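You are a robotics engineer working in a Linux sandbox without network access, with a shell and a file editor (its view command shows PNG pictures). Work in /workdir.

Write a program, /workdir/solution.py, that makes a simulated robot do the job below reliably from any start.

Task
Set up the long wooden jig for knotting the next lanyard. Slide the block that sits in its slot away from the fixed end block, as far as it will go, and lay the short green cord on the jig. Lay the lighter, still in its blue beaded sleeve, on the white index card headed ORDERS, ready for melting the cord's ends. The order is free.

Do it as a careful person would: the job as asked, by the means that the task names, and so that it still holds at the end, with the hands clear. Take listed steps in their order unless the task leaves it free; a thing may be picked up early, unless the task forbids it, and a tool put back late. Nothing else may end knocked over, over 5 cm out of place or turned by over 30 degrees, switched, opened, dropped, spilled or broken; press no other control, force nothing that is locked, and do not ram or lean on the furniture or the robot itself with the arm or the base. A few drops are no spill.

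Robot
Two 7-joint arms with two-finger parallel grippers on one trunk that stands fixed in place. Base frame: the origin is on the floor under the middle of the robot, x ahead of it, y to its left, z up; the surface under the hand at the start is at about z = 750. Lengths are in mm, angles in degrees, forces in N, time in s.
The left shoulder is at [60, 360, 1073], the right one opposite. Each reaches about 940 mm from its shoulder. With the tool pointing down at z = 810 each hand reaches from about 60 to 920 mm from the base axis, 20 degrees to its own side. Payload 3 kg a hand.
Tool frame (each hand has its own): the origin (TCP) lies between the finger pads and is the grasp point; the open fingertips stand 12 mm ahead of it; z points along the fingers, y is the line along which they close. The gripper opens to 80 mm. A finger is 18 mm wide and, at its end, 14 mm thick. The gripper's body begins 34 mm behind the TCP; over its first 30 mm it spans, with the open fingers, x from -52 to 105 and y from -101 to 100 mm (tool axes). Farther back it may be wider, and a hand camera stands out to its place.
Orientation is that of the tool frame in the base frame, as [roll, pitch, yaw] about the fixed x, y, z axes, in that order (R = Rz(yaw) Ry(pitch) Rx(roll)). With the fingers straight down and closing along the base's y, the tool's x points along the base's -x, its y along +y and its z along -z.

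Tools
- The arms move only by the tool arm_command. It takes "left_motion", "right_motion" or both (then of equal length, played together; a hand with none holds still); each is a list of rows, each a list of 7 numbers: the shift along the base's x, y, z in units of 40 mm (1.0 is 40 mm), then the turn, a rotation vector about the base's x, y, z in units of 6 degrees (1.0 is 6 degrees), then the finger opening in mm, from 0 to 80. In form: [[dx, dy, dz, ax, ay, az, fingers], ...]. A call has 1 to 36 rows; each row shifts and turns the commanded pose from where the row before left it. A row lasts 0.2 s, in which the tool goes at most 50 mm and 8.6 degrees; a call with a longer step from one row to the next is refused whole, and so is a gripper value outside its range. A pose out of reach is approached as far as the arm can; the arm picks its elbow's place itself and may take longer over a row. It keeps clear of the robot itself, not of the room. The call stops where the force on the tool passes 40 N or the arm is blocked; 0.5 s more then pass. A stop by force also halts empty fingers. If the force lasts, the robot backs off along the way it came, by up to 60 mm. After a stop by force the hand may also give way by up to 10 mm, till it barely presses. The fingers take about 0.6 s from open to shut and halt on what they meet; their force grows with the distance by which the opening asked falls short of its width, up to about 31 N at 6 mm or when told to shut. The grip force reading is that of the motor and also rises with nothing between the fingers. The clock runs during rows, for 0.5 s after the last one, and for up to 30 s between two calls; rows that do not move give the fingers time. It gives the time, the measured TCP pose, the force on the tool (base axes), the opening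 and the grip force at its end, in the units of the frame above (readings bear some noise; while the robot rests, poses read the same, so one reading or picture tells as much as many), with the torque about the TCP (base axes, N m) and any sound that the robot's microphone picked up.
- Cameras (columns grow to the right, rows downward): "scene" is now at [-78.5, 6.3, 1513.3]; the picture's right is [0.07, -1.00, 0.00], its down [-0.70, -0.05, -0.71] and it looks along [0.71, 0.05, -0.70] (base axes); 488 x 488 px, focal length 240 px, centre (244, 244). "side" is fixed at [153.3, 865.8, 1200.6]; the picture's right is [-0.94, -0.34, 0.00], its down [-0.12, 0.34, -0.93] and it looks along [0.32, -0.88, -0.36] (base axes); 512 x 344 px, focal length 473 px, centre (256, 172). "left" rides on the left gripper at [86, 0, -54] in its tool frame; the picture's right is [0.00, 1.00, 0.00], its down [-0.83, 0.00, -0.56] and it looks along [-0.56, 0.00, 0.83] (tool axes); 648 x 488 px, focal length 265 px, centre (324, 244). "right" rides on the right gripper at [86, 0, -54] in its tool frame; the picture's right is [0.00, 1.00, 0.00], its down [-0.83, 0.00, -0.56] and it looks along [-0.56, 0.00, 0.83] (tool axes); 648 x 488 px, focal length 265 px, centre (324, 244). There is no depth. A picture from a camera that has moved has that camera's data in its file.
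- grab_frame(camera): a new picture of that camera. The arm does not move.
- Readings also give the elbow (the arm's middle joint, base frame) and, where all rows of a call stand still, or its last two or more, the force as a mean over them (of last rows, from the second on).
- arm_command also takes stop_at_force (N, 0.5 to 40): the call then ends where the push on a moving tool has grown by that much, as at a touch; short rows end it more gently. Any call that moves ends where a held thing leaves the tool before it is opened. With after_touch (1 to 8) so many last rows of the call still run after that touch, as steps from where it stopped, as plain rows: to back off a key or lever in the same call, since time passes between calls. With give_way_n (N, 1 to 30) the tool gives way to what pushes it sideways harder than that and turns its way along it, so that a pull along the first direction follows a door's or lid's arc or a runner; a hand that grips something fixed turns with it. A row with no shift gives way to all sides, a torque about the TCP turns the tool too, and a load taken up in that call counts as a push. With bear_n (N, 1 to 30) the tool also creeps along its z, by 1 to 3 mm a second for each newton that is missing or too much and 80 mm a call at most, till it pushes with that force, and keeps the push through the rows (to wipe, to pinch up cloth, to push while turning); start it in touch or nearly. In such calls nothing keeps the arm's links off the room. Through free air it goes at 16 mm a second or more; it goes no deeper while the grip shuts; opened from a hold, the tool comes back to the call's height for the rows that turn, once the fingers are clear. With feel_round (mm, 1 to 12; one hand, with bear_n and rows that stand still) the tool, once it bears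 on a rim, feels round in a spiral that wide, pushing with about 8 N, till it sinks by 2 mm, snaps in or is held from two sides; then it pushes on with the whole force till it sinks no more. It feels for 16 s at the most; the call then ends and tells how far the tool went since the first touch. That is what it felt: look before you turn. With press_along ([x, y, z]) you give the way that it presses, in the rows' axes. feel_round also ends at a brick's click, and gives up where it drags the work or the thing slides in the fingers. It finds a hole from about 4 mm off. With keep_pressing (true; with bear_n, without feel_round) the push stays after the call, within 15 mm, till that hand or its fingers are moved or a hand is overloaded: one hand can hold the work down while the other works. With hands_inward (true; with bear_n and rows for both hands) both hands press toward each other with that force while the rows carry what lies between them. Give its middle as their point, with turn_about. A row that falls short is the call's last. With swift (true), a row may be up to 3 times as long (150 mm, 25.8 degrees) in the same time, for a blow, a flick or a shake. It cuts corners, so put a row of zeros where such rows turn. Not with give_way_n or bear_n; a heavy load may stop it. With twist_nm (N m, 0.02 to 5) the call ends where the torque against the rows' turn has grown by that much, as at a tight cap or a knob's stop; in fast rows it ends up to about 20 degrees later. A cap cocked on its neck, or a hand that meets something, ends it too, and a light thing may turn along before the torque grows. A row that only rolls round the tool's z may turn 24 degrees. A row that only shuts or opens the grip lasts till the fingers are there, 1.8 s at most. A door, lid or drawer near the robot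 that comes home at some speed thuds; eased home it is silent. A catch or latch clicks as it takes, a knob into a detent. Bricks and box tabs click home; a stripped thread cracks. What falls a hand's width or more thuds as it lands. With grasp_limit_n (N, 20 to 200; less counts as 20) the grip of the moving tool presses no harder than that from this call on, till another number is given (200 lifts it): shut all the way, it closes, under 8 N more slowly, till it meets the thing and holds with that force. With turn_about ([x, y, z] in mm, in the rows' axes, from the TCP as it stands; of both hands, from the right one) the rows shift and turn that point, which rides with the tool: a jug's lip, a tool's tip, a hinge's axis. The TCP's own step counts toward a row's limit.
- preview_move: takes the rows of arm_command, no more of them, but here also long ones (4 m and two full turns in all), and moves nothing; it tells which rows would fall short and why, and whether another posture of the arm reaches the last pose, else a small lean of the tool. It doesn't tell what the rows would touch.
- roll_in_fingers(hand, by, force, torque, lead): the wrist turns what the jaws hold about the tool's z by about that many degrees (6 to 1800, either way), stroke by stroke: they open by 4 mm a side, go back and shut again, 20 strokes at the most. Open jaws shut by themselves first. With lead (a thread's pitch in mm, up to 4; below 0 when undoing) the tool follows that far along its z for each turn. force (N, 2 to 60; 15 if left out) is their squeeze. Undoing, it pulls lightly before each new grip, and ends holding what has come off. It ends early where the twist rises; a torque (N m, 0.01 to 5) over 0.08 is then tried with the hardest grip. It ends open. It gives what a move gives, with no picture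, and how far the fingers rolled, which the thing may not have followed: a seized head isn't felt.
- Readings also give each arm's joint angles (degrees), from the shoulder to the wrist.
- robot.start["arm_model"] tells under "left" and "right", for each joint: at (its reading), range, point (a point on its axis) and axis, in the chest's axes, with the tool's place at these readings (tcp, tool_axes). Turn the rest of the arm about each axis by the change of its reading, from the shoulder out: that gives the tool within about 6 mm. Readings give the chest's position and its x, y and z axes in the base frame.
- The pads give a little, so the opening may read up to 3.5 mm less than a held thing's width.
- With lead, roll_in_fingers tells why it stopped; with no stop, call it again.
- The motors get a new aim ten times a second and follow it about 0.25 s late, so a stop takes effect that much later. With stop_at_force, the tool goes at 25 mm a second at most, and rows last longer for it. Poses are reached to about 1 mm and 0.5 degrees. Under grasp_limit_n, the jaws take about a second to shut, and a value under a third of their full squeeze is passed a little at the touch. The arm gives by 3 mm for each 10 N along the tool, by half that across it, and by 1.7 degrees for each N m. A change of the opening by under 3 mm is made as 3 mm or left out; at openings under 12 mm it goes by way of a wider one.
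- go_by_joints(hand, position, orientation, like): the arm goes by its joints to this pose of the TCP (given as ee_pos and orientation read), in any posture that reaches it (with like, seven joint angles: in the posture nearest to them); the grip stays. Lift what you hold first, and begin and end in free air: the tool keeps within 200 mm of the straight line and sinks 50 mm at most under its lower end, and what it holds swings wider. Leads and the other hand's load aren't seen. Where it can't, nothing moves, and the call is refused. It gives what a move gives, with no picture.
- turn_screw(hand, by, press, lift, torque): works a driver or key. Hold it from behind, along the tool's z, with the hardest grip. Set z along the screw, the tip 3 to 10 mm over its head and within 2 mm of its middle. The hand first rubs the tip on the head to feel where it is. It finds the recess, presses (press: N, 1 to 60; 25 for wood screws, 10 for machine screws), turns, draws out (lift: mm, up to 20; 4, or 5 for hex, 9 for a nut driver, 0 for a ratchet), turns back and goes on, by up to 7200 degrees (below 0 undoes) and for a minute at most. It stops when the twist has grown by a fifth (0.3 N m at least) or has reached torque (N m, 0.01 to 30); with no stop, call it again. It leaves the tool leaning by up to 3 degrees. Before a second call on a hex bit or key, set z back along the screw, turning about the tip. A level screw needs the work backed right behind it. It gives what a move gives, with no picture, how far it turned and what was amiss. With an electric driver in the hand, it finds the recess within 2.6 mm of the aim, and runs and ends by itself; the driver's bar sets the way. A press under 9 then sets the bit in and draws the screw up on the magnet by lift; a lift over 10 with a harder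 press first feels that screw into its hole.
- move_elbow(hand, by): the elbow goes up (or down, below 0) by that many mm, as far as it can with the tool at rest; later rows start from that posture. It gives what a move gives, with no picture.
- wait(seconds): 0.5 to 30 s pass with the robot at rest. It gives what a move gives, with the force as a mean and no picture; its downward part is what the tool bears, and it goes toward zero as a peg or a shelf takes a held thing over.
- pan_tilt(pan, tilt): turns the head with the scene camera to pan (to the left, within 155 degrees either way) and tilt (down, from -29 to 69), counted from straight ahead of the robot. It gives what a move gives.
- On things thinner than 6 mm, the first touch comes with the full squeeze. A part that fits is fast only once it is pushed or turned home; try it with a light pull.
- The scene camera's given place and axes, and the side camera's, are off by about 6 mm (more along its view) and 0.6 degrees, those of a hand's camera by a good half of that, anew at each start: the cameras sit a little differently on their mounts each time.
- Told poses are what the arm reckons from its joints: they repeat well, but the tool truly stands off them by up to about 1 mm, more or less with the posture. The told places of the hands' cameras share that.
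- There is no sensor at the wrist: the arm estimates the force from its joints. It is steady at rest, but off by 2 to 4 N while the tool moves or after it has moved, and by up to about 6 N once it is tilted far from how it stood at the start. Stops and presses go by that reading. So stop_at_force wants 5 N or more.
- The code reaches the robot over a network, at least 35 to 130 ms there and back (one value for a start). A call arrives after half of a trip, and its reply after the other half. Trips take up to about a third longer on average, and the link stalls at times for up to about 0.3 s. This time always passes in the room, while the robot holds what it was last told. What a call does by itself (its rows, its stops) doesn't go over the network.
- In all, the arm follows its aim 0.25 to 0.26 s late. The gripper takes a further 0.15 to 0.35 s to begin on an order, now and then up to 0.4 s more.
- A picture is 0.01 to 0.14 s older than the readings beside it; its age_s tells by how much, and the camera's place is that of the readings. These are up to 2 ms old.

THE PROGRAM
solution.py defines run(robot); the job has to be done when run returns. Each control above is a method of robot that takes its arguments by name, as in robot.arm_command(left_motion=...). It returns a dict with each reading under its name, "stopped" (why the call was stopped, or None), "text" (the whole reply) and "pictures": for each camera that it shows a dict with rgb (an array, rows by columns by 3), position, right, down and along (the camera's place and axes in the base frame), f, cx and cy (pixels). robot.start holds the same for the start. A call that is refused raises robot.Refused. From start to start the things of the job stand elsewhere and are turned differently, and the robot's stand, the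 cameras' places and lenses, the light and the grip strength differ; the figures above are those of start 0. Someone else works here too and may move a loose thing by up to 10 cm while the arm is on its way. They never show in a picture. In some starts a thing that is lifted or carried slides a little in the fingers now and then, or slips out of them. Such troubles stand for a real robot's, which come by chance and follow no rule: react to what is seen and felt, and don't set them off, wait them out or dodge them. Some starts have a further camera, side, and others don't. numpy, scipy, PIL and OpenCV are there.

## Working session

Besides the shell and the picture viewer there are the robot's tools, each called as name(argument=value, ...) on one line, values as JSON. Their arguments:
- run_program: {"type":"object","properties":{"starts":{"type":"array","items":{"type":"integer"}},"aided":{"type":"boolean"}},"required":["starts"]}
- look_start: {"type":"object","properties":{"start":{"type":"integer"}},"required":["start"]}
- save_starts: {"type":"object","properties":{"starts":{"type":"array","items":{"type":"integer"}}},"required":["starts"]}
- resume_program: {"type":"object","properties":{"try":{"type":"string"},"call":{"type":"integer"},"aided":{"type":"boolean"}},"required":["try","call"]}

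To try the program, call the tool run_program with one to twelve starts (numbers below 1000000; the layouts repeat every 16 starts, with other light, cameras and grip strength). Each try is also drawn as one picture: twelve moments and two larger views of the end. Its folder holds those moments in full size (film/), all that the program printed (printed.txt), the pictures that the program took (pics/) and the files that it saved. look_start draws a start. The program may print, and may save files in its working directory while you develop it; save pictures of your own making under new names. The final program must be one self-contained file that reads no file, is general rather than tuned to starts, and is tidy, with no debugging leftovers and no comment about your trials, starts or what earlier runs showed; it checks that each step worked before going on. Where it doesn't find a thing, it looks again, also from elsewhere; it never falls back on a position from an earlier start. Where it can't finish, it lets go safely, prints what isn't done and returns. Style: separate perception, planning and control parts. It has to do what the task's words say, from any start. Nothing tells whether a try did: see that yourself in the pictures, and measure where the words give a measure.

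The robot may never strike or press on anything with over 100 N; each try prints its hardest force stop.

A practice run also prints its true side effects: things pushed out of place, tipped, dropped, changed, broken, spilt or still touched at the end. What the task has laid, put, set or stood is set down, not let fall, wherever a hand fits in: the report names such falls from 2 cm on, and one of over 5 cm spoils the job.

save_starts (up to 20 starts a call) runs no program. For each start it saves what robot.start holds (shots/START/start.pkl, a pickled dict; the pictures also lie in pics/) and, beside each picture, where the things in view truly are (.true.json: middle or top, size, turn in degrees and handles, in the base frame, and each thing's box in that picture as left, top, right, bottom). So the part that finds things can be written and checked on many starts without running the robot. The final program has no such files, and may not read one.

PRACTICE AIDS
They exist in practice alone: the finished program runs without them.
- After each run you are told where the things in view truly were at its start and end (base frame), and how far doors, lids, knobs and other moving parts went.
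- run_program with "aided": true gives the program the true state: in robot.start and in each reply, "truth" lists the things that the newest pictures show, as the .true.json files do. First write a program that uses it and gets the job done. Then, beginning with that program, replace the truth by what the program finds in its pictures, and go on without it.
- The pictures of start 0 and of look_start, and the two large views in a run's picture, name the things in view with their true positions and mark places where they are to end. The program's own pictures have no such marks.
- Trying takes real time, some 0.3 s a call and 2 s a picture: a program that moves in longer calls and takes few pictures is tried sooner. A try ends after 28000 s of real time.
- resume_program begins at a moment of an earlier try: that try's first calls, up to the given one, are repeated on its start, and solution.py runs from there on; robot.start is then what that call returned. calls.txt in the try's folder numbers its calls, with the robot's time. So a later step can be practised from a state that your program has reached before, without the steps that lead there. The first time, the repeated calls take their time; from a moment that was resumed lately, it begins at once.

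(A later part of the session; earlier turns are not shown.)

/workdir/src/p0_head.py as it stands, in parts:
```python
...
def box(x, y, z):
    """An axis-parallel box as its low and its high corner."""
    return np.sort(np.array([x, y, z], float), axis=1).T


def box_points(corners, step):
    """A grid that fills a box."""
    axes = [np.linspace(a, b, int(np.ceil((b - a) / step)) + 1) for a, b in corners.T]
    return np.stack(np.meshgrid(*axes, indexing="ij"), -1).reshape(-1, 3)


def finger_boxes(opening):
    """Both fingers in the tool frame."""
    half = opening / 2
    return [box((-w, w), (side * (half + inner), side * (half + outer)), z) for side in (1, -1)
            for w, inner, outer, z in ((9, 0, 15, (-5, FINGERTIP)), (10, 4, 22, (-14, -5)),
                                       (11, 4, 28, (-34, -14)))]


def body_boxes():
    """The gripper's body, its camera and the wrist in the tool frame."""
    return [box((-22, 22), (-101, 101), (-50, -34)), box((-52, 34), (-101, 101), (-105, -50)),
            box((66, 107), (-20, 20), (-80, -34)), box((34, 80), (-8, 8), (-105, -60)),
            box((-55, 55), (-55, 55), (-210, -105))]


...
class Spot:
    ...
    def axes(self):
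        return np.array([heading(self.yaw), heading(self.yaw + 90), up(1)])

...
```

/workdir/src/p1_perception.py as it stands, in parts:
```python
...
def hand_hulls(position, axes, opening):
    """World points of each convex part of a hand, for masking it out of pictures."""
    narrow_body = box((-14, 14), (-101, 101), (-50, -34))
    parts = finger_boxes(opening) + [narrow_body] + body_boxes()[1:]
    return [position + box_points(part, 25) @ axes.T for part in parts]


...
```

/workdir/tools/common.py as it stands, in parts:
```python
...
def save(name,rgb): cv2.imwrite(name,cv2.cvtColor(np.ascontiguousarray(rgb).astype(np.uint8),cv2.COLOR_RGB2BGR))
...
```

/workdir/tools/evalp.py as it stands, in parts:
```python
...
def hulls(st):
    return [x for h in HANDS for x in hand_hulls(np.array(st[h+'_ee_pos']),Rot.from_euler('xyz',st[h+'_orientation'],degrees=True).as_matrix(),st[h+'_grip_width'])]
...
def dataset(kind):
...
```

```bash
cd /workdir; cat src/p1_perception.py
```

```text
# ======================================================================================
# Perception
# ======================================================================================

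WOOD_CHROMA = np.array([0.27, 0.0, -0.34])  # log colour of the table top in neutral light
FINGER_EDGES = np.array([  # edges of one finger that its own camera sees; y counts from the pad
    [[9, 0.7, 10.2], [9, 14.0, 10.3]], [[9, 9.5, 10.2], [9, 9.6, -4.6]],
    [[9, 14.6, 10.2], [9, 14.8, -4.6]], [[-9, 0.5, -4.6], [-9, 8.0, -4.6]],
    [[9, 15.9, -4.9], [9, 27.1, -21.4]], [[-9, 8.0, -4.8], [-9, 15.8, -19.9]],
    [[-9, 0.5, 3.0], [-9, 0.5, -4.0]], [[9, 8.1, -5.0], [9, 19.1, -21.6]]])


def lookup(image, pixels):
    """Bilinear samples of an image; zero outside it."""
    flat = np.clip(pixels.reshape(-1, 2) - 0.5, -1e4, 1e4).astype(np.float32)
    grid = np.concatenate([flat, np.zeros((-len(flat) % 512, 2), np.float32)]).reshape(-1, 512, 2)
    values = cv2.remap(image, grid, None, cv2.INTER_LINEAR).reshape(-1, *image.shape[2:])
    return values[:len(flat)].reshape(*pixels.shape[:-1], *image.shape[2:])


class View:
    """A picture with its camera's place, in log colours that are balanced on the table's wood."""

    def __init__(self, picture, mount=np.zeros(6), hidden=()):
        """mount: the camera's shift and turn from its told place; hidden: hulls of robot parts."""
        told = np.array([picture["right"], picture["down"], picture["along"]], float)
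        self.origin = np.asarray(picture["position"], float) + mount[:3] @ told
        self.axes = Rotation.from_rotvec(-mount[3:], degrees=True).as_matrix() @ told
        self.focal = float(picture["f"])
        self.centre = np.array([picture["cx"], picture["cy"]], float)
        self.colour = np.log(np.asarray(picture["rgb"], np.float32) + 8)
        self.open = self._open_pixels(hidden)
        self.colour -= (self._wood_colour() - WOOD_CHROMA).astype(np.float32)
        self._gradients = {}

    def _open_pixels(self, hidden):
        mask = np.ones(self.colour.shape[:2], np.uint8)
        for points in hidden:
            ahead = points[(points - self.origin) @ self.axes[2] > 10]
            if len(ahead) > 2:
                cv2.fillConvexPoly(mask, cv2.convexHull(self.project(ahead).astype(np.int32)), 0)
        return cv2.erode(mask, np.ones((7, 7), np.uint8), borderValue=0).astype(np.float32)

    def _wood_colour(self):
        colours = self.colour[::4, ::4][self.open[::4, ::4] > 0]
        light = colours[colours[:, 0] >= np.median(colours[:, 0]) - 0.3]
        warmth = light[:, 0] - light[:, 2]
        return np.median(light[warmth >= np.percentile(warmth, 30)], axis=0)

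    def project(self, points):
        local = (points - self.origin) @ self.axes.T
        return self.centre + self.focal * local[..., :2] / np.maximum(local[..., 2:], 1e-2)

    def sees(self, points):
        return lookup(self.open, self.project(points)) > 0.99

    def along_rays(self, points, h):
        """Where the lines of sight through the points meet the level h."""
        rays = points - self.origin
        return self.origin + rays * (TABLE_Z + h - self.origin[2]) / rays[..., 2:]

    def normals(self, points, tangents):
        along = self.project(points + 0.1 * tangents) - self.project(points)
        along /= np.linalg.norm(along, axis=-1, keepdims=True) + 1e-9
        return np.stack([-along[..., 1], along[..., 0]], -1)

    def edge(self, pixels, normals, blur):
        """How much faster brightness and warmth change across the normals than along the edge."""
        if blur not in self._gradients:
            bands = np.dstack([self.colour.mean(2), 1.5 * (self.colour[..., 2] - self.colour[..., 0])])
            dy, dx = np.gradient(cv2.GaussianBlur(bands, (0, 0), blur), axis=(0, 1))
            self._gradients[blur] = np.dstack([dx, dy]) * np.float32(np.hypot(blur, 1.0))
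        g = lookup(self._gradients[blur], pixels)
        nx, ny = normals[..., :1], normals[..., 1:]
        across = np.linalg.norm(g[..., :2] * nx + g[..., 2:] * ny, axis=-1)
        along = np.linalg.norm(g[..., :2] * ny - g[..., 2:] * nx, axis=-1)
        return np.maximum(across - along, 0.0)

    def evidence(self, points, tangents, blur):
        """From 0 to 1: how clearly the picture has an edge at each point of a model."""
        return np.tanh(self.edge(self.project(points), self.normals(points, tangents), blur) / 0.08)

    def nearest_edges(self, points, tangents, reach):
        """The best edge within reach (pixels) across each point: pixels, normals and weights."""
        pixels, normals = self.project(points), self.normals(points, tangents)
        steps = np.arange(-reach, reach + 0.1, 0.25)
        strength = self.edge(pixels[:, None] + steps[:, None] * normals[:, None], normals[:, None], 1.0)
        best = (np.sqrt(strength) * np.exp(-0.3 * (steps / reach) ** 2)).argmax(1)
        weights = np.tanh(strength.max(1) / 0.1) * (best > 0) * (best < len(steps) - 1)
        return pixels + steps[best, None] * normals, normals, weights


class Plan:
    """A view redrawn as seen from straight above, true to scale at the level h."""

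    def __init__(self, view, h, pitch):
        height = view.origin[2] - TABLE_Z - h
        span = min(2.0 * height + 60, 520.0)
        middle = view.origin + heading(bearing(-view.axes[1] * [-1, -1, 0])) * 0.45 * span
        self.h, self.pitch = h, pitch
        self.corner = middle[:2] - span
        self.size = int(2 * span / pitch)
        pixels = view.project(self.to_world(np.indices((self.size, self.size)).T))
        self.colour = lookup(view.colour, pixels)
        self.seen = lookup(view.open, pixels) > 0.99

    def to_world(self, cells):
        """World points of cells, which are given as (column, row)."""
        flat = self.corner + np.asarray(cells, float) * self.pitch
        return np.concatenate([flat, np.full_like(flat[..., :1], TABLE_Z + self.h)], -1)


def sample_edges(edges, step):
    """Points and unit tangents along straight edges, leaving out their very ends."""
    points, tangents = [], []
    for a, b in np.asarray(edges, float):
        length = np.linalg.norm(b - a)
        count = max(int(length / step), 3)
        points.append(a + np.outer((np.arange(count) + 0.7) / (count + 0.4), b - a))
        tangents.append(np.tile((b - a) / length, (count, 1)))
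    return np.concatenate(points), np.concatenate(tangents)


def rectangle(u0, u1, v0, v1, h):
    corners = [(u0, v0, h), (u1, v0, h), (u1, v1, h), (u0, v1, h)]
    return [(corners[i], corners[(i + 1) % 4]) for i in range(4)]


def centred_rectangle(size, h):
    return rectangle(-size[0] / 2, size[0] / 2, -size[1] / 2, size[1] / 2, h)


def hand_hulls(position, axes, opening):
    """World points of each convex part of a hand, for masking it out of pictures."""
    narrow_body = box((-14, 14), (-101, 101), (-50, -34))
    parts = finger_boxes(opening) + [narrow_body] + body_boxes()[1:]
    return [position + box_points(part, 25) @ axes.T for part in parts]


def calibrate_mount(shots):
    """A hand camera's true place on its mount, from its own fingers in (picture, opening) pairs."""
    level = dict(position=np.zeros(3), right=[1, 0, 0], down=[0, 1, 0], along=[0, 0, 1])
    edge_points, edge_tangents = sample_edges(FINGER_EDGES, 1.2)
    seen = []
    for picture, opening in shots:
        points = edge_points + [0, opening / 2, 0]
        points = (np.r_[points, points * [1, -1, 1]] - CAMERA_AT) @ CAMERA_AXES.T
        tangents = np.r_[edge_tangents, edge_tangents * [1, -1, 1]] @ CAMERA_AXES.T
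        seen.append((View({**picture, **level}), points, tangents))

    def moved(points, mount):
        return Rotation.from_rotvec(-mount[3:], degrees=True).apply(points - mount[:3])

    shifts = np.array(list(product(np.arange(-9, 9.1), np.arange(-9, 9.1), np.arange(-18, 18.1, 2))))
    scores = sum(view.evidence(points[::2] - shifts[:, None], tangents[::2], 2.0).mean(1)
                 for view, points, tangents in seen)
    mount = np.r_[shifts[scores.argmax()], 0.0, 0.0, 0.0]
    for reach in (4, 3, 2):
        found = [view.nearest_edges(moved(points, mount), tangents, reach) for view, points, tangents in seen]

        def misfit(trial):
            across = [w * ((view.project(moved(points, trial)) - q) * n).sum(1)
                      for (view, points, _), (q, n, w) in zip(seen, found)]
            return np.concatenate([*across, trial[3:] * [8.0, 5.0, 3.0]])

        mount = least_squares(misfit, mount, loss="soft_l1", f_scale=0.5).x
    return mount


# ---- Fitting outlines ----------------------------------------------------------------

def in_sight(view, spot, points, boxes):
    """Which points of a thing are hidden neither by the robot nor by the thing's own boxes."""
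    visible = view.sees(spot.to_world(points))
    rays = spot.to_local(view.origin) - points
    rays[np.abs(rays) < 1e-6] = 1e-6
    for low, high in boxes:
        a, b = (low + 0.3 - points) / rays, (high - 0.3 - points) / rays
        enter, leave = np.minimum(a, b).max(1), np.maximum(a, b).min(1)
        visible &= (enter > leave) | (leave < 0)
    return visible


def fit_outline(views, spot, outline, boxes, reaches):
    """Shift and turn a spot till the outline that rides on it lies on the pictures' edges."""
    points, tangents = outline
    for reach in reaches:
        found = []
        for view in views:
            keep = in_sight(view, spot, points, boxes)
            if keep.sum() >= 10:
                edges = view.nearest_edges(spot.to_world(points[keep]), tangents[keep] @ spot.axes, reach)
                found.append((view, points[keep], *edges))
        if not found:
            break

        def misfit(step):
            trial = Spot(spot.x + step[0], spot.y + step[1], spot.yaw + step[2])
            across = [w * ((view.project(trial.to_world(p)) - q) * n).sum(1) for view, p, q, n, w in found]
            return np.concatenate([*across, 0.05 * step])

        step = least_squares(misfit, np.zeros(3), loss="cauchy", f_scale=reach / 3, max_nfev=12).x
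        spot = replace(spot, x=spot.x + step[0], y=spot.y + step[1], yaw=spot.yaw + step[2])
    return spot


def outline_evidence(views, spot, outline, boxes, blur=1.5):
    """The edge evidence at each point of an outline in each view; NaN where it is out of sight."""
    points, tangents = outline
    return np.array([np.where(in_sight(view, spot, points, boxes),
                              view.evidence(spot.to_world(points), tangents @ spot.axes, blur), np.nan)
                     for view in views])


def white_rectangles(view, size, h, turn_step, count):
    """The likeliest spots for a white rectangle of that size at the level h."""
    plan = Plan(view, h, 2.5)
    white = np.where(plan.seen, cv2.GaussianBlur(plan.colour.min(2), (0, 0), 0.7), np.nan).astype(np.float32)
    long, wide = (int(round(s / plan.pitch / 2)) for s in size)
    middle = (plan.size - 1) / 2
    found = []
    for yaw in np.arange(0, 180, turn_step):
        matrix = cv2.getRotationMatrix2D((middle, middle), float(yaw), 1.0)
        turned = cv2.warpAffine(white, matrix, white.shape, borderValue=np.nan)
        sides = []
        for axis, gap, kernel in ((0, wide, (2 * long, 1)), (1, long, (1, 2 * wide))):
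            rise = np.nan_to_num(np.clip((np.roll(turned, -2, axis) - np.roll(turned, 2, axis)) / 0.35, -1, 1))
            rise = cv2.blur(rise, kernel)
            sides.append((np.roll(rise, gap, axis), -np.roll(rise, -gap, axis)))
        score = 2 * size[0] * np.minimum(*sides[0]) + size[1] * (sides[1][0] + sides[1][1])
        _, best, _, cell = cv2.minMaxLoc(score)
        place = plan.to_world(cv2.invertAffineTransform(matrix) @ [*cell, 1.0])
        found.append((best / (2 * sum(size[:2])), Spot(place[0], place[1], float(yaw))))
    spots = []
    for score, spot in sorted(found, key=lambda item: -item[0]):
        if score > 0.15 and all(spot.shift_to(other, size[0] / 2) > 30 for other in spots):
            spots.append(spot)
    return spots[:count]


# ---- The jig -------------------------------------------------------------------------

def block_edges(u):
    u0, u1 = u - BLOCK[0] / 2, u + BLOCK[0] / 2
    v0, v1 = BLOCK_V - BLOCK[1] / 2, BLOCK_V + BLOCK[1] / 2
    uprights = [((a, b, BOARD[2]), (a, b, BLOCK_TOP)) for a in (u0, u1) for b in (v0, v1)]
    return rectangle(u0, u1, v0, v1, BLOCK_TOP) + rectangle(u0, u1, v0, v1, BOARD[2]) + uprights


JIG_OUTLINE = sample_edges(centred_rectangle(BOARD, BOARD[2]) + rectangle(*RULER, BOARD[2])
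                           + rectangle(*TRACK, BOARD[2]) + block_edges(FIXED_U), 4.0)
SLIDER_OUTLINE = sample_edges(block_edges(0.0), 3.0)


def whole_jig_outline(jig):
    return (np.r_[JIG_OUTLINE[0], SLIDER_OUTLINE[0] + [jig.slider_u, 0, 0]],
            np.r_[JIG_OUTLINE[1], SLIDER_OUTLINE[1]])


def edge_gain(views, spot, outline, boxes, blur=1.5):
    """Edges that are there count for a model, and edges that are missing count against it."""
    return float(np.nansum(outline_evidence(views, spot, outline, boxes, blur) - 0.4))


def fit_slider(views, jig):
    def gain(u):
        trial = replace(jig, slider_u=float(u))
        return edge_gain(views, trial, whole_jig_outline(trial), trial.boxes())

    rough = max(np.arange(TRACK[0], TRACK[1] - 14, 2.0), key=gain)
    return replace(jig, slider_u=float(max(rough + np.arange(-1.5, 1.6, 0.5), key=gain)))


def jigs_along_ruler(views, ruler):
    """Both ways in which a jig may lie under a white strip, each at its best place along it."""
    ruler = fit_outline(views, ruler, sample_edges(rectangle(-140, 140, -9, 9, BOARD[2])[::2], 4.0), [], (6, 3))
    across_only = np.abs(JIG_OUTLINE[1][:, 0]) < 0.5
    ends = (JIG_OUTLINE[0][across_only], JIG_OUTLINE[1][across_only])
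    for yaw in (ruler.yaw, ruler.yaw + 180):
        line = Spot(ruler.x, ruler.y, yaw)
        trials = [Jig(*line.to_world([u, -np.mean(RULER[2:]), 0])[:2], yaw) for u in np.arange(-130, 131, 2.0)]
        yield max(trials, key=lambda jig: edge_gain(views, jig, ends, jig.boxes()[:2], 2.0))


def settle_jig(views, jig):
    """Fit the jig from a rough place. Gives it with its gain, or None if the edges do not bear it out."""
    jig = fit_slider(views, fit_outline(views, jig, JIG_OUTLINE, jig.boxes()[:2], (6, 3)))
    outline = whole_jig_outline(jig)
    jig = fit_outline(views, jig, outline, jig.boxes(), (2.5, 2))
    evidence = outline_evidence(views, jig, outline, jig.boxes())
    seen = ~np.isnan(evidence)
    across = np.abs(outline[1][:, 0]) < 0.5
    if seen.any(0).mean() < 0.35 or seen[:, across].sum() < 25:
        return None
    if evidence[seen].mean() < 0.55 or np.nanmean(evidence[:, across]) < 0.45:
        return None
    return float(np.nansum(evidence - 0.4)), jig


def find_jig(views, last=None):
    fits = [settle_jig(views, last)] if last else []
    if not any(fit and last.shift_to(fit[1], BOARD[0] / 2) < 6 for fit in fits):
        size = (RULER[1] - RULER[0], RULER[3] - RULER[2])
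        for view in views:
            for ruler in white_rectangles(view, size, BOARD[2], 2.5, 2):
                fits += [settle_jig(views, jig) for jig in jigs_along_ruler(views, ruler)]
    fits = [fit for fit in fits if fit]
    return max(fits, key=lambda fit: fit[0])[1] if fits else None


# ---- The card ------------------------------------------------------------------------

CARD_OUTLINE = sample_edges(centred_rectangle(CARD, 1.0), 3.0)


def is_written_paper(view, spot):
    """Whether the card's face at that spot is mostly white, with a dark heading."""
    face = spot.to_world(box_points(box((-58, 58), (-33, 33), (1, 1)), 1.0))
    colours = lookup(view.colour, view.project(face[view.sees(face)]))
    if len(colours) < 0.4 * len(face):
        return False
    paper = np.median(colours, axis=0)
    written = np.mean(colours.mean(1) < paper.mean() - 0.25)
    return bool(np.ptp(paper) < 0.4 and paper.min() > 0.15 and written > 0.015)


def find_card(view):
    fits = []
    for spot in white_rectangles(view, CARD, 1.0, 5.0, 3):
        spot = fit_outline([view], spot, CARD_OUTLINE, [], (8, 4, 2))
        evidence = outline_evidence([view], spot, CARD_OUTLINE, [])[0]
        seen = ~np.isnan(evidence)
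        if seen.mean() > 0.6 and evidence[seen].mean() > 0.65 and is_written_paper(view, spot):
            fits.append((np.nansum(evidence), spot))
    return max(fits, key=lambda fit: fit[0])[1] if fits else None


# ---- The lighter ---------------------------------------------------------------------

def fit_sleeve(plan, strange, cell):
    """The sleeve-sized rectangle near a cell that best parts strange colours from those round it."""
    long, wide = (int(round(s / plan.pitch)) for s in SLEEVE[:2])
    size = 2 * long + 1
    best = (-np.inf, None)
    for yaw in np.arange(0, 180, 3.0):
        matrix = cv2.getRotationMatrix2D((float(cell[0]), float(cell[1])), yaw, 1.0)
        matrix[:, 2] += long - np.asarray(cell)
        patch = cv2.warpAffine(strange, matrix, (size, size))
        inner, outer = (cv2.boxFilter(patch, -1, (long + m, wide + m), normalize=False) for m in (0, 12))
        score = inner / (long * wide) - (outer - inner) / ((long + 12) * (wide + 12) - long * wide)
        _, value, _, at = cv2.minMaxLoc(score[long - 10:long + 11, long - 14:long + 15])
        if value > best[0]:
            place = plan.to_world(cv2.invertAffineTransform(matrix) @ [at[0] + long - 14, at[1] + long - 10, 1])
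            best = (value, Spot(place[0], place[1], float(yaw)))
    return best


def find_lighter(view):
    """The beaded sleeve: a patch of turquoise of the right size that stands free of other colour."""
    plan = Plan(view, 0.62 * SLEEVE[2], 1.0)
    red, green, blue = np.moveaxis(cv2.GaussianBlur(plan.colour, (0, 0), 0.8), 2, 0)
    turquoise = plan.seen & (green - red > 0.25) & (blue - red > 0.4) & (np.abs(blue - green - 0.15) < 0.3)
    patches = cv2.morphologyEx(turquoise.astype(np.uint8), cv2.MORPH_CLOSE, np.ones((13, 13), np.uint8))
    count, labels, stats, middles = cv2.connectedComponentsWithStats(patches)
    fits = []
    for label in range(1, count):
        if not 400 < stats[label, cv2.CC_STAT_AREA] < 2400:
            continue
        cells = np.argwhere(labels == label)[:, ::-1].astype(np.float32)
        if min(cv2.minAreaRect(cells)[1]) < 14:
            continue
        col, row = middles[label].astype(int)
        near = np.s_[max(row - 45, 0):row + 46, max(col - 45, 0):col + 46]
        chroma = blue - red
        ground = np.median(chroma[near][plan.seen[near] & (patches[near] == 0)])
        strange = np.clip((chroma - ground - 0.1) / 0.3, 0, 1) * plan.seen
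        score, spot = fit_sleeve(plan, np.maximum(strange, labels == label).astype(np.float32), middles[label])
        rim = spot.to_world(sample_edges(centred_rectangle(SLEEVE, plan.h), 4.0)[0])
        if score > 0.55 and view.sees(rim).all():
            fits.append((score, spot))
    return max(fits, key=lambda fit: fit[0])[1] if fits else None


# ---- The cord ------------------------------------------------------------------------

def centre_line(cells, weights):
    """Order the cells of a thin, bent patch along it and average them in short pieces."""
    index = np.full(cells.max(0) + 3, -1)
    index[cells[:, 0], cells[:, 1]] = np.arange(len(cells))
    graph = sparse.csr_matrix((len(cells), len(cells)))
    for step in ((1, 0), (0, 1), (1, 1), (1, -1), (2, 1), (1, 2), (2, -1), (1, -2)):
        other = index[cells[:, 0] + step[0], cells[:, 1] + step[1]]
        linked = np.flatnonzero(other >= 0)
        graph += sparse.csr_matrix((np.full(len(linked), np.hypot(*step)), (linked, other[linked])), graph.shape)
    end = dijkstra(graph, directed=False, indices=0).argmax()
    station = dijkstra(graph, directed=False, indices=end)
    piece = (station / 4).astype(int)
    mass = np.bincount(piece, weights)
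    sums = np.column_stack([np.bincount(piece, weights * c) for c in cells.T])
    return sums[mass > 0] / mass[mass > 0, None]


def rest_on_jig(view, points, jig):
    """Move points along their lines of sight onto the first thing that would bear the cord."""
    placed = view.along_rays(points, CORD_RADIUS)
    if jig:
        raised = view.along_rays(points, BOARD[2] + CORD_RADIUS)
        on_board = (np.abs(jig.to_local(raised)[:, :2]) < np.array(BOARD[:2]) / 2).all(1)
        placed[on_board] = raised[on_board]
    return placed


def find_cord(view, jig):
    """The longest thin, dark, green line in the view; it may be only a part of the cord."""
    plan = Plan(view, BOARD[2] / 2, 1.0)
    red, green, blue = np.moveaxis(cv2.GaussianBlur(plan.colour, (0, 0), 0.8), 2, 0)
    disc = cv2.getStructuringElement(cv2.MORPH_ELLIPSE, (13, 13))
    dark = cv2.morphologyEx(red, cv2.MORPH_BLACKHAT, disc)
    greener = cv2.morphologyEx(np.minimum(green - red, green - blue + 0.1), cv2.MORPH_TOPHAT, disc)
    thread = plan.seen & (dark > 0.15) & (greener > 0.1) & (green - red > -0.12) & (green - blue > -0.1)
    bridged = cv2.dilate(thread.astype(np.uint8), np.ones((5, 5), np.uint8))
    count, labels, stats, _ = cv2.connectedComponentsWithStats(bridged)
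    cords = []
    for label in np.flatnonzero(stats[1:, cv2.CC_STAT_AREA] > 400) + 1:
        cells = np.argwhere(labels == label)
        at = tuple(cells.T)
        weights = thread[at] * np.minimum(greener[at], 0.4) ** 2
        line = centre_line(cells, weights)
        if len(line) < 15 or thread[at].sum() > 8 * 4 * len(line):
            continue
        tint = [np.average(band[at], weights=weights) for band in (green - red, green - blue)]
        if tint[0] > 0.0 and tint[1] > 0.15:
            line[1:-1] = ndimage.uniform_filter1d(line, 3, axis=0)[1:-1]
            cords.append(Cord(rest_on_jig(view, plan.to_world(line[:, ::-1]), jig)))
    cords = [cord for cord in cords if cord.length < 1.2 * CORD_LENGTH]
    return max(cords, key=lambda cord: cord.length, default=None)
```

```bash
cd /workdir; cat tools/common.py tools/evalp.py tools/lib0.py; cat solution.py
```

```text
import json,glob,pickle,numpy as np,cv2
def truth(s):
    T={}
    for f in glob.glob(f'/workdir/shots/{s}/pics/*.true.json'):
        for t in json.load(open(f))['things']: T[t['name']]=t
    return T
def start(s): return pickle.load(open(f'/workdir/shots/{s}/start.pkl','rb'))
def save(name,rgb): cv2.imwrite(name,cv2.cvtColor(np.ascontiguousarray(rgb).astype(np.uint8),cv2.COLOR_RGB2BGR))
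def loadpic(png):
    p=json.load(open(png[:-4]+'.json'))
    for k in ('position','right','down','along'): p[k]=np.array(p[k],float)
    p['rgb']=cv2.cvtColor(cv2.imread(png),cv2.COLOR_BGR2RGB)
    return p
def proj(p,X):
    d=np.asarray(X,float)-p['position']
    z=d@p['along']
    return np.stack([p['cx']+p['f']*(d@p['right'])/z,p['cy']+p['f']*(d@p['down'])/z],-1)
def ortho(p,x0,x1,y0,y1,z,res=1.0):
    xs=np.arange(x1,x0,-res); ys=np.arange(y1,y0,-res)
    X,Y=np.meshgrid(xs,ys,indexing='ij')
    P=np.stack([X,Y,np.full_like(X,z,dtype=float)],-1)
    uv=proj(p,P).astype(np.float32)
    return cv2.remap(p['rgb'],uv[...,0]-.5,uv[...,1]-.5,cv2.INTER_CUBIC)
import sys,time,glob,pickle,re
from common import *
from scipy.spatial.transform import Rotation as Rot
exec(open('/workdir/src/p0_head.py').read()+open('/workdir/src/p1_perception.py').read())
def hulls(st):
    return [x for h in HANDS for x in hand_hulls(np.array(st[h+'_ee_pos']),Rot.from_euler('xyz',st[h+'_orientation'],degrees=True).as_matrix(),st[h+'_grip_width'])]
def layout(s):
    T={}
    for k in range(s%16,52,16):
        for f in glob.glob(f'/workdir/shots/{k}/pics/*.true.json'):
            for t in json.load(open(f))['things']:
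                if t['name']=='paracord offcut' and t['centre'][1]>400: continue
                T[t['name']]=t
    if 'beaded sleeve' not in T:
        c=T['paracord offcut']['centre']; T['beaded sleeve']=dict(centre=[c[0]+193,c[1]-100,758],yaw=130)
    return T
def dataset(kind):
    if 's' in kind:
        for s in list(range(16))+list(range(32,52)):
            d=start(s)
            for h in HANDS:
                m=calibrate_mount([(d['pictures'][h],d[h+'_grip_width'])])
                yield f's{s}{h[0]}',View(d['pictures'][h],m,hulls(d)),layout(s)
    if 'r' in kind:
        for f in sorted(glob.glob('/workdir/runs/006_*/log.pkl')):
            s=int(re.search(r'start(\d+)',f)[1]); L=pickle.load(open(f,'rb'))
            M={h:calibrate_mount([(e['pic'],e['st'][h+'_grip_width']) for e in L if e['hand']==h][:2]) for h in HANDS}
            for i,e in enumerate(L): yield f'r{s}.{i}',View(e['pic'],M[e['hand']],hulls(e['st'])),layout(s)
if __name__=='__main__':
    what=sys.argv[2]; out=[]
    for n,v,T in dataset(sys.argv[1]):
        t=time.time(); s=n
        j=T['bracelet jig']; tj=Jig(*j['centre'][:2],j['yaw'],12.7)
        if 'j' in what:
            vis=v.sees(tj.to_world(JIG_OUTLINE[0])).mean(); f=find_jig([v])
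            s+=f' | jig vis {vis:.2f} '+(f'{tj.to_local(f.origin)[:2].round(1)} {wrap(f.yaw-tj.yaw):.1f} s{f.slider_u}' if f else '-')
        if 'c' in what:
            c=T['index card']; tc=Spot(*c['centre'][:2],c['yaw']); vis=v.sees(tc.to_world(CARD_OUTLINE[0])).mean(); f=find_card(v)
            s+=f' | card {vis:.2f} '+(f'{(f.origin-tc.origin)[:2].round(1)} {wrap(f.yaw-tc.yaw,180):.1f}' if f else '-')
        if 'l' in what:
            c=T['beaded sleeve']; tc=Spot(*c['centre'][:2],c['yaw']-90); vis=v.sees(tc.to_world(sample_edges(centred_rectangle(SLEEVE,10),4)[0])).mean(); f=find_lighter(v)
            s+=f' | lig {vis:.2f} d{np.linalg.norm(v.origin-tc.origin):.0f} '+(f'{tc.to_local(f.origin)[:2].round(1)} {wrap(f.yaw-tc.yaw,180):.0f}' if f else '-')
        if 'o' in what:
            c=T['paracord offcut']; a,b=np.array(c['corners'][0]),np.array(c['corners'][1]); mid=np.array(c['centre'])+[-7,0,0]
            vis=v.sees(np.r_[np.linspace(a,mid,20),np.linspace(mid,b,20)]).mean(); f=find_cord(v,tj)
            s+=f' | cord {vis:.2f} '+(f'L{f.length:.0f} {(f.at(0)-mid)[:2].round(0)}' if f else '-')
        print(s,f'{time.time()-t:.1f}s',flush=True)
import numpy as np, json
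from scipy.spatial.transform import Rotation as Rot
def rotm(rpy): return Rot.from_euler('xyz',rpy,degrees=True).as_matrix()
DOWN=np.diag([-1.,1,-1])
def down(yaw,pitch=0):
    return Rot.from_euler('z',yaw,degrees=True).as_matrix()@Rot.from_euler('y',pitch,degrees=True).as_matrix()@DOWN
class B:
    def __init__(s,robot):
        s.r=robot; s.st=robot.start; s.grip={'left':80,'right':80}; s.T={}
        s.upd(robot.start)
    def upd(s,r):
        if 'left_ee_pos' in r: s.st=r
        t=r.get('truth')
        if t:
            for x in (t['things'] if isinstance(t,dict) else t): s.T[x['name']]=x
        return r
    def pose(s,h): return np.array(s.st[h+'_ee_pos']),rotm(s.st[h+'_orientation'])
    def rows(s,h,p,R,step=40,g=None,n=None):
        p0,R0=s.pose(h)
        if R is None: R=R0
        d=np.array(p,float)-p0; w=Rot.from_matrix(R@R0.T).as_rotvec(degrees=True)
        n=n or max(1,int(np.ceil(max(np.linalg.norm(d)/step,np.linalg.norm(w)/8))))
        if g is not None: s.grip[h]=g
        return [[*map(float,d/n/40),*map(float,w/n/6),s.grip[h]]]*n
    def cmd(s,h,rows,**k):
        r=s.upd(s.r.arm_command(**{h+'_motion':rows},**k))
        print(h,r['time_s'],r[h+'_ee_pos'],r[h+'_orientation'],'F',r[h+'_wrist_force'],'w',r[h+'_grip_width'],r[h+'_grip_force'],r['stopped'],list(r.get('pictures',{})))
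        return r
    def go(s,h,p,R=None,step=40,g=None,**k):
        return s.cmd(h,s.rows(h,p,R,step,g),**k)
    def fingers(s,h,g,n=4,**k):
        s.grip[h]=g
        return s.cmd(h,[[0,0,0,0,0,0,g]]*n,**k)
    def pic(s,c): return s.upd(s.r.grab_frame(camera=c))['pictures'][c]
    def look(s,h,target,dist,yaw,pitch):
        R=down(yaw,pitch)
        al=R@np.array([-0.5635,0,0.826]); 
        cam=np.array(target)-al*dist
        p=cam-R@np.array([86,0,-54])
        r=s.go(h,p,R); return s.pic(h)
import numpy as np, json
from scipy.spatial.transform import Rotation as Rot
def rotm(rpy): return Rot.from_euler('xyz',rpy,degrees=True).as_matrix()
DOWN=np.diag([-1.,1,-1])
def down(yaw,pitch=0):
    return Rot.from_euler('z',yaw,degrees=True).as_matrix()@Rot.from_euler('y',pitch,degrees=True).as_matrix()@DOWN
class B:
    def __init__(s,robot):
        s.r=robot; s.st=robot.start; s.grip={'left':80,'right':80}; s.T={}
        s.upd(robot.start)
    def upd(s,r):
        if 'left_ee_pos' in r: s.st=r
        t=r.get('truth')
        if t:
            for x in (t['things'] if isinstance(t,dict) else t): s.T[x['name']]=x
        return r
    def pose(s,h): return np.array(s.st[h+'_ee_pos']),rotm(s.st[h+'_orientation'])
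    def rows(s,h,p,R,step=40,g=None,n=None):
        p0,R0=s.pose(h)
        if R is None: R=R0
        d=np.array(p,float)-p0; w=Rot.from_matrix(R@R0.T).as_rotvec(degrees=True)
        n=n or max(1,int(np.ceil(max(np.linalg.norm(d)/step,np.linalg.norm(w)/8))))
        if g is not None: s.grip[h]=g
        return [[*map(float,d/n/40),*map(float,w/n/6),s.grip[h]]]*n
    def cmd(s,h,rows,**k):
        r=s.upd(s.r.arm_command(**{h+'_motion':rows},**k))
        if 0: print(h,r['time_s'],r[h+'_ee_pos'],r[h+'_orientation'],'F',r[h+'_wrist_force'],'w',r[h+'_grip_width'],r[h+'_grip_force'],r['stopped'],list(r.get('pictures',{})))
        return r
    def go(s,h,p,R=None,step=40,g=None,**k):
        return s.cmd(h,s.rows(h,p,R,step,g),**k)
    def fingers(s,h,g,n=4,**k):
        s.grip[h]=g
        return s.cmd(h,[[0,0,0,0,0,0,g]]*n,**k)
    def pic(s,c): return s.upd(s.r.grab_frame(camera=c))['pictures'][c]
    def look(s,h,target,dist,yaw,pitch):
        R=down(yaw,pitch)
        al=R@np.array([-0.5635,0,0.826]); 
        cam=np.array(target)-al*dist
        p=cam-R@np.array([86,0,-54])
        r=s.go(h,p,R); return s.pic(h)
def run(robot):
    b=B(robot); log=[]
    def pic(h):
        p=b.pic(h); log.append(dict(hand=h,pic=p,st={k:v for k,v in b.st.items() if k not in('pictures','truth')},truth=dict(b.T)))
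    b.go('right',[470,-130,1010],down(0,10)); b.go('left',[500,240,1010],down(0,10))
    pic('right'); pic('left')
    b.go('left',[420,420,1010],down(0,0))
    b.go('right',[640,-60,980],down(15,0)); pic('right')
    j=b.T['bracelet jig']; c=np.array(j['centre'],float); yaw=(j['yaw']%180)
    R=down(yaw-90,22); al=R@np.array([-0.5635,0,0.826])
    b.go('right',c-al*260-R@np.array([86,0,-54]),R); pic('right')
    U=np.array([np.cos(np.radians(yaw)),np.sin(np.radians(yaw)),0])
    b.go('right',c-142*U+[0,0,90],down(yaw,-12)); pic('right')
    b.go('right',c+[0,0,110],down(yaw,0)); pic('right')
    b.go('right',[420,-400,1000],down(0))
    k=np.array(b.T['index card']['centre'],float)
    b.go('left',k+[-20,0,100],down(-10,0)); pic('left')
    g=np.array(b.T['paracord offcut']['centre'],float)
    b.go('left',g+[0,45,130],down(-85,0)); pic('left')
    import pickle; pickle.dump(log,open('log.pkl','wb'))
```

```bash
cd /workdir; python3 - <<'E'
import re
p='src/p1_perception.py'; s=open(p).read()
s=s.replace('''def hand_hulls(position, axes, opening):
    """World points of each convex part of a hand, for masking it out of pictures."""
    narrow_body = box((-14, 14), (-101, 101), (-50, -34))
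    parts = finger_boxes(opening) + [narrow_body] + body_boxes()[1:]
    return [position + box_points(part, 25) @ axes.T for part in parts]
''','''def hand_hulls(position, axes, opening, own_camera):
    """World points of each convex part of a hand, for masking it out of pictures."""
    body = [box((-14, 14), (-101, 101), (-50, -34))] if own_camera else body_boxes()
    return [position + box_points(part, 20) @ axes.T for part in finger_boxes(opening) + body]
''')
open(p,'w').write(s)
p='tools/evalp.py'; s=open(p).read()
s=s.replace("def hulls(st):","def hulls(st,own):").replace("st[h+'_grip_width'])]\ndef layout","st[h+'_grip_width'],h==own)]\ndef layout").replace("hulls(d))","hulls(d,h))").replace("hulls(e['st']))","hulls(e['st'],e['hand']))")
open(p,'w').write(s)
E
cd tools; cat > t1.py <<'E'
from evalp import *
ims=[]
for k,(n,v,T) in enumerate(dataset('r')):
    im=np.clip(np.exp(v.colour)*110,0,255)*(0.35+0.65*v.open[...,None])
    cv2.putText(im,n,(5,20),0,0.7,(255,0,0),2)
    ims.append(im)
    if k==7: break
m=np.concatenate([np.concatenate(ims[i:i+3]+[np.zeros_like(ims[0])]*(3-len(ims[i:i+3])),1) for i in range(0,8,3)],0)
save('/workdir/pics/m.png',cv2.resize(m,None,fx=.75,fy=.75,interpolation=cv2.INTER_AREA))
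E
time python3 t1.py
```

```text
real	0m1.389s
user	0m1.383s
sys	0m0.193s
```

View /workdir/pics/m.png

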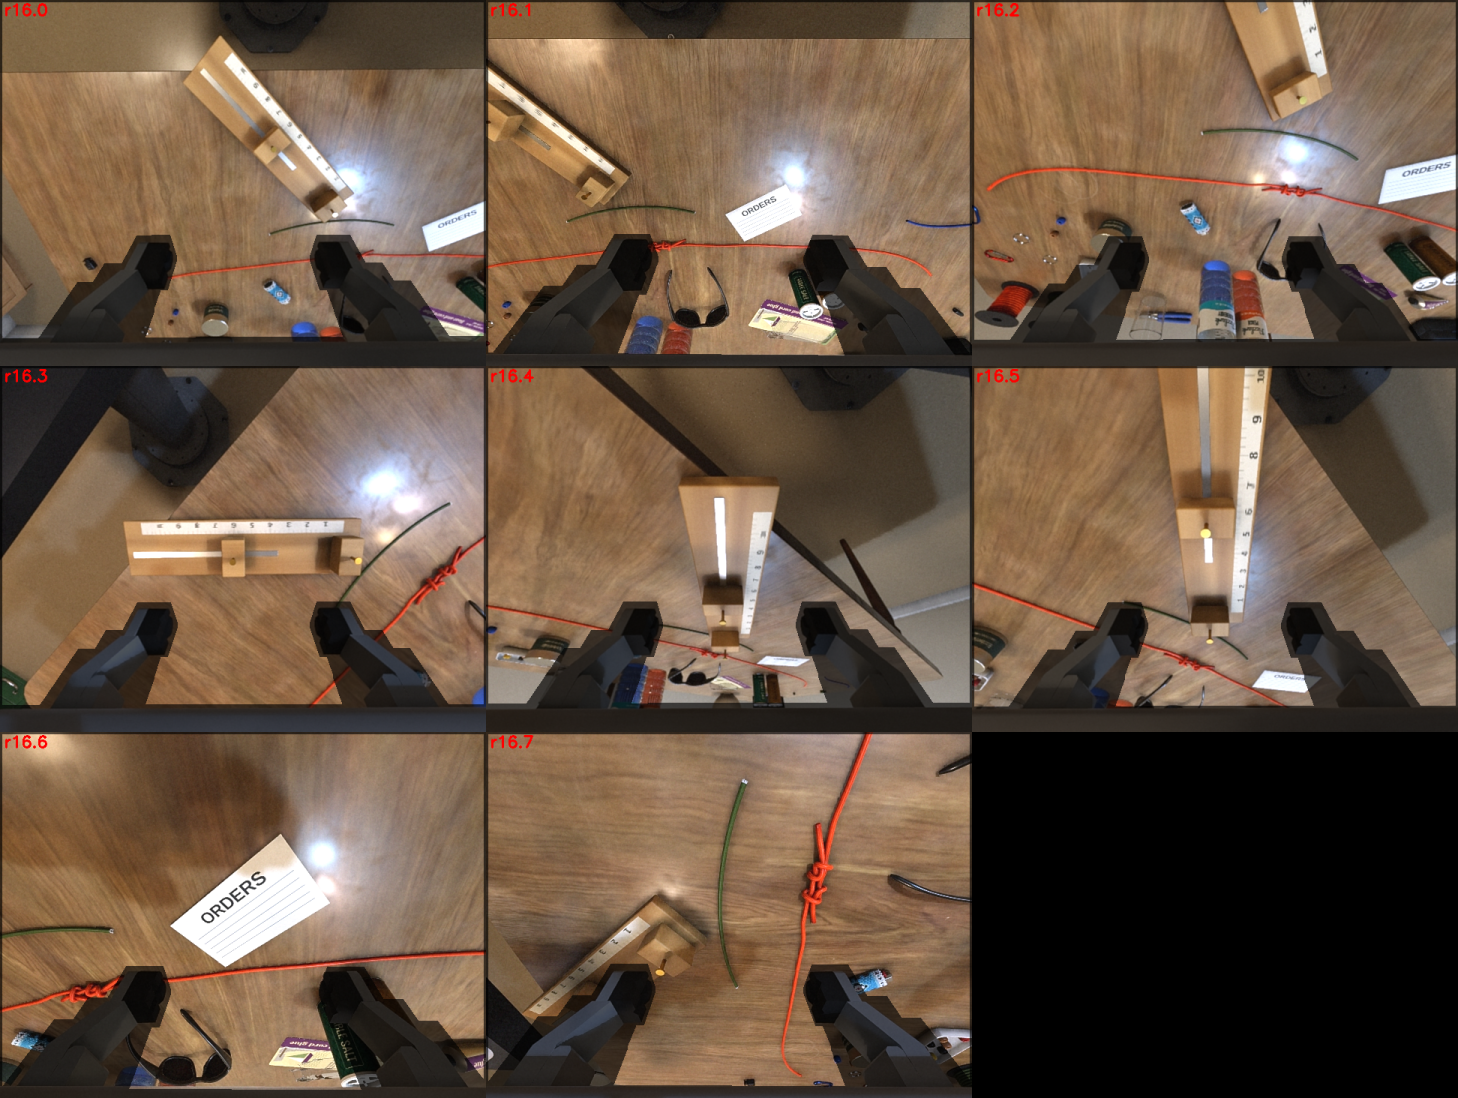

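```bash
cd /workdir/tools; time python3 evalp.py r jclo
```

```text
r16.0 | jig vis 1.00 [ 0.5 -0.8] 0.4 s11.5 | card 0.74 [-0.2  2.2] -0.0 | lig 1.00 d554 - | cord 1.00 - 0.9s
r16.1 | jig vis 0.68 [1.3 2.5] 0.5 s12.0 | card 1.00 [ 1.  -1.7] 0.0 | lig 0.00 d591 - | cord 1.00 - 0.9s
r16.2 | jig vis 0.41 - | card 0.75 [-1.3  0.5] -0.4 | lig 1.00 d399 [11.7  2.2] -4 | cord 1.00 L255 [-1. -0.] 0.9s
r16.3 | jig vis 1.00 [ 0.7 -0.5] 0.6 s11.5 | card 0.00 - | lig 0.00 d497 - | cord 0.80 L207 [-1. 25.] 0.9s
r16.4 | jig vis 1.00 [ 0.6 -1. ] 0.4 s9.5 | card 1.00 - | lig 0.00 d589 - | cord 0.95 - 0.7s
r16.5 | jig vis 0.86 [ 1.7 -0.5] 0.5 s11.0 | card 0.77 [-0.1  2.1] -0.6 | lig 0.00 d477 - | cord 0.88 L91 [ 1. 83.] 0.7s
r16.6 | jig vis 0.00 - | card 1.00 [ 0.6 -0.6] 0.1 | lig 0.42 d493 - | cord 0.42 L272 [299. 362.] 0.7s
r16.7 | jig vis 0.68 [0.7 1.4] 0.1 s108.5 | card 0.00 - | lig 0.44 d354 - | cord 1.00 L256 [ 1. -2.] 0.7s
r18.0 | jig vis 0.99 [ 2.6 -0.5] 0.3 s11.5 | card 0.35 [ 486.7 -617.8] 44.8 | lig 1.00 d504 - | cord 1.00 - 0.9s
r18.1 | jig vis 0.41 [ 460.3 -465.8] -79.0 s-32.5 | card 1.00 [1.3 1. ] 0.1 | lig 0.58 d584 - | cord 1.00 L256 [ 1. -0.] 0.9s
r18.2 | jig vis 0.12 [ 734.2 -506.3] 153.0 s125.5 | card 0.18 - | lig 1.00 d358 [0.3 3.8] -1 | cord 1.00 L256 [0. 1.] 0.9s
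r18.3 | jig vis 1.00 [ 2.7 -0.3] 0.2 s11.5 | card 0.00 - | lig 0.27 d495 - | cord 0.78 L164 [ 1. 50.] 0.8s
r18.4 | jig vis 1.00 [3.  0.8] 0.2 s8.5 | card 1.00 - | lig 0.00 d552 - | cord 0.78 - 0.6s
r18.5 | jig vis 0.70 [1.8 0. ] 0.3 s12.5 | card 1.00 [ 1.  10.3] 0.6 | lig 1.00 d455 - | cord 1.00 L260 [1. 5.] 0.8s
r18.6 | jig vis 0.00 - | card 1.00 [0.7 0.9] 0.0 | lig 0.15 d572 - | cord 0.17 - 0.6s
r18.7 | jig vis 0.00 [500.  -51.6] 54.0 s35.5 | card 1.00 [0.3 2. ] 0.0 | lig 0.00 d938 - | cord 0.23 L195 [212. 284.] 0.7s
r19.0 | jig vis 0.84 [2.  1.4] 0.2 s14.0 | card 0.52 - | lig 1.00 d563 [2.1 3.7] -1 | cord 0.95 L94 [-0. 79.] 0.9s
r19.1 | jig vis 1.00 [1.1 1.8] -0.0 s12.5 | card 1.00 [-0.8  0.4] -0.7 | lig 0.00 d568 - | cord 1.00 - 0.8s
r19.2 | jig vis 0.00 - | card 0.53 - | lig 1.00 d406 [1.  3.4] -1 | cord 1.00 L256 [-1.  1.] 0.9s
r19.3 | jig vis 1.00 [1.6 1. ] 0.4 s12.5 | card 0.31 - | lig 0.00 d580 - | cord 0.95 L251 [-1.  4.] 0.8s
r19.4 | jig vis 1.00 [0.8 0.2] 0.3 s10.0 | card 0.38 - | lig 0.00 d486 - | cord 0.88 L225 [-1. 16.] 0.7s
r19.5 | jig vis 0.71 [-0.4 -0. ] 0.4 s13.5 | card 0.30 - | lig 0.00 d479 - | cord 0.60 L158 [-1. 51.] 0.7s
r19.6 | jig vis 0.00 - | card 1.00 [-1.7  0.5] -0.7 | lig 0.19 d505 - | cord 0.53 L168 [321. 364.] 0.6s
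r19.7 | jig vis 0.07 [ 282.2 -384.3] 27.7 s143.5 | card 1.00 [-2.1  8.6] -0.4 | lig 0.00 d937 - | cord 0.23 L130 [204. 317.] 0.7s
r23.0 | jig vis 0.71 [0.8 1.6] 0.2 s11.5 | card 0.55 - | lig 1.00 d471 - | cord 1.00 L97 [204. 410.] 0.8s
r23.1 | jig vis 0.12 - | card 1.00 [-0.7 -0.1] 0.3 | lig 1.00 d585 - | cord 1.00 - 0.9s
r23.2 | jig vis 0.00 - | card 0.31 [ 565.3 -350.3] 88.1 | lig 1.00 d343 [-3.4  2.4] -1 | cord 1.00 L256 [-2. -2.] 0.9s
r23.3 | jig vis 1.00 [0.6 1.1] 0.3 s11.0 | card 0.49 - | lig 0.00 d561 - | cord 1.00 - 0.8s
r23.4 | jig vis 1.00 [-0.6  0.6] 0.4 s11.0 | card 0.46 - | lig 0.00 d464 - | cord 0.93 L240 [-0. -5.] 0.6s
r23.5 | jig vis 0.71 [-2.1  0.3] 0.5 s13.5 | card 0.22 - | lig 0.00 d461 - | cord 0.70 L182 [-2. 37.] 0.7s
r23.6 | jig vis 0.00 - | card 1.00 [-0.5 -0.5] 0.4 | lig 0.52 d566 - | cord 0.20 - 0.6s
r23.7 | jig vis 0.01 [ 269.  -421.5] 14.9 s35.0 | card 1.00 [ 2.5 -0.8] 0.4 | lig 0.00 d938 - | cord 0.28 L179 [214. 289.] 0.7s
r25.0 | jig vis 1.00 [-1.1 -0.5] 0.1 s12.5 | card 0.43 - | lig 1.00 d549 - | cord 1.00 L61 [ 4. 98.] 0.9s
r25.1 | jig vis 0.95 [ 1.  -1.4] 0.1 s11.0 | card 1.00 [-1.3  0.3] -0.1 | lig 0.00 d597 - | cord 1.00 - 0.8s
r25.2 | jig vis 0.56 - | card 0.48 - | lig 1.00 d393 [13.2  1.2] -1 | cord 1.00 L256 [-0.  2.] 0.9s
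r25.3 | jig vis 1.00 [-0.2 -0.2] -0.1 s12.0 | card 0.51 - | lig 0.19 d483 - | cord 0.75 L192 [  5. -30.] 0.9s
r25.4 | jig vis 1.00 [-0.1 -1. ] 0.2 s9.5 | card 1.00 - | lig 0.42 d435 - | cord 1.00 L258 [0. 2.] 0.7s
r25.5 | jig vis 0.84 [ 0.  -0.5] 0.1 s11.5 | card 1.00 [-0.7  5.4] -0.1 | lig 0.00 d392 - | cord 1.00 L259 [0. 2.] 0.7s
r25.6 | jig vis 0.01 - | card 1.00 [-0.6 -0.8] -0.1 | lig 0.62 d549 - | cord 0.33 L79 [ 3. 88.] 0.6s
r25.7 | jig vis 0.00 - | card 1.00 [2.3 4. ] -0.3 | lig 0.00 d945 - | cord 0.00 - 0.7s
r29.0 | jig vis 0.99 [-2.7 -0.6] -0.3 s14.0 | card 1.00 [ 0.2 -2. ] 0.0 | lig 1.00 d509 [ 1.5 -0.1] -1 | cord 1.00 L62 [199. 377.] 0.9s
r29.1 | jig vis 0.45 [-1.4  1.9] -0.6 s14.0 | card 1.00 [ 0.  -2.6] -0.2 | lig 0.62 d587 - | cord 1.00 - 0.9s
r29.2 | jig vis 0.00 - | card 0.72 [ 1.1 -1.2] -0.1 | lig 1.00 d365 [1.1 0.8] -1 | cord 1.00 L252 [ 1. -0.] 0.9s
r29.3 | jig vis 1.00 [ 2.3 -0.1] -0.5 s9.5 | card 0.04 - | lig 0.00 d521 - | cord 0.90 L231 [-1.  9.] 0.8s
r29.4 | jig vis 1.00 [ 0.4 -0.2] -0.6 s10.0 | card 0.51 - | lig 0.00 d361 - | cord 1.00 L256 [-1.  1.] 0.7s
r29.5 | jig vis 0.71 [-1.9  0. ] -0.3 s14.5 | card 0.80 [-0.9  0.2] -0.5 | lig 0.00 d396 - | cord 0.88 L230 [-2. 13.] 0.7s
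r29.6 | jig vis 0.00 - | card 1.00 [-0.5 -2. ] -0.4 | lig 0.27 d494 - | cord 0.68 L159 [-2. 47.] 0.7s
r29.7 | jig vis 0.52 [2.4 0.8] -0.4 s9.5 | card 0.00 - | lig 0.46 d357 - | cord 1.00 L255 [-0. -2.] 0.7s
r30.0 | jig vis 1.00 [1.  1.9] -0.0 s11.5 | card 0.59 [ 463.4 -591. ] 18.9 | lig 1.00 d550 - | cord 1.00 L122 [ 3. 64.] 0.9s
r30.1 | jig vis 1.00 [ 1.7 -0.1] 0.3 s10.5 | card 1.00 [ 0.7 -0.5] 0.5 | lig 0.00 d584 - | cord 1.00 - 0.9s
r30.2 | jig vis 0.32 - | card 0.62 [4.4 5.2] 0.9 | lig 1.00 d393 [-1.9  0.4] -1 | cord 1.00 L257 [1. 2.] 0.9s
r30.3 | jig vis 1.00 [2.4 0.6] -0.4 s11.5 | card 0.96 [ 4.4 -2. ] -0.0 | lig 0.00 d509 - | cord 0.90 - 0.9s
r30.4 | jig vis 1.00 [0.7 1.4] 0.0 s9.5 | card 1.00 - | lig 0.00 d429 - | cord 0.68 L174 [  9. -42.] 0.6s
r30.5 | jig vis 0.85 [0.9 0.8] 0.1 s11.5 | card 0.69 [3.1 5.1] 1.0 | lig 0.00 d408 - | cord 0.90 L238 [ 1. 10.] 0.7s
r30.6 | jig vis 0.09 - | card 1.00 [ 0.7 -0.7] 0.7 | lig 0.60 d513 - | cord 0.38 L96 [ 3. 80.] 0.6s
r30.7 | jig vis 0.66 [1.4 1.5] 0.4 s9.0 | card 0.00 - | lig 0.29 d353 - | cord 1.00 L256 [ 1. -0.] 0.7s
r31.0 | jig vis 0.72 [0.6 0. ] -0.4 s13.0 | card 0.69 [ 2.  -1.6] -0.7 | lig 1.00 d545 - | cord 1.00 - 0.9s
r31.1 | jig vis 1.00 [0.2 0.1] -0.4 s11.5 | card 0.93 [1.3 0.3] -0.1 | lig 0.00 d622 - | cord 1.00 - 0.8s
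r31.2 | jig vis 0.00 - | card 0.81 [1.8 0.6] -0.5 | lig 1.00 d395 - | cord 1.00 L252 [ 0. -1.] 0.8s
r31.3 | jig vis 1.00 [ 1.9 -0.1] -0.4 s11.5 | card 0.07 - | lig 0.00 d604 - | cord 0.80 - 0.8s
r31.4 | jig vis 1.00 [ 1.2 -0.2] -0.5 s12.0 | card 0.00 - | lig 0.00 d466 - | cord 0.57 L150 [-0. 54.] 0.6s
r31.5 | jig vis 0.85 [ 2.5 -0.6] -0.5 s11.0 | card 0.51 - | lig 0.00 d491 - | cord 0.20 L55 [ 6. 99.] 0.7s
r31.6 | jig vis 0.00 - | card 1.00 [ 0.4 -0. ] 0.2 | lig 0.38 d546 - | cord 0.15 - 0.6s
r31.7 | jig vis 0.00 - | card 1.00 [2.1 5.1] 0.4 | lig 0.00 d943 - | cord 0.00 L69 [200. 343.] 0.7s
real	0m55.448s
user	0m56.596s
sys	0m2.249s
```

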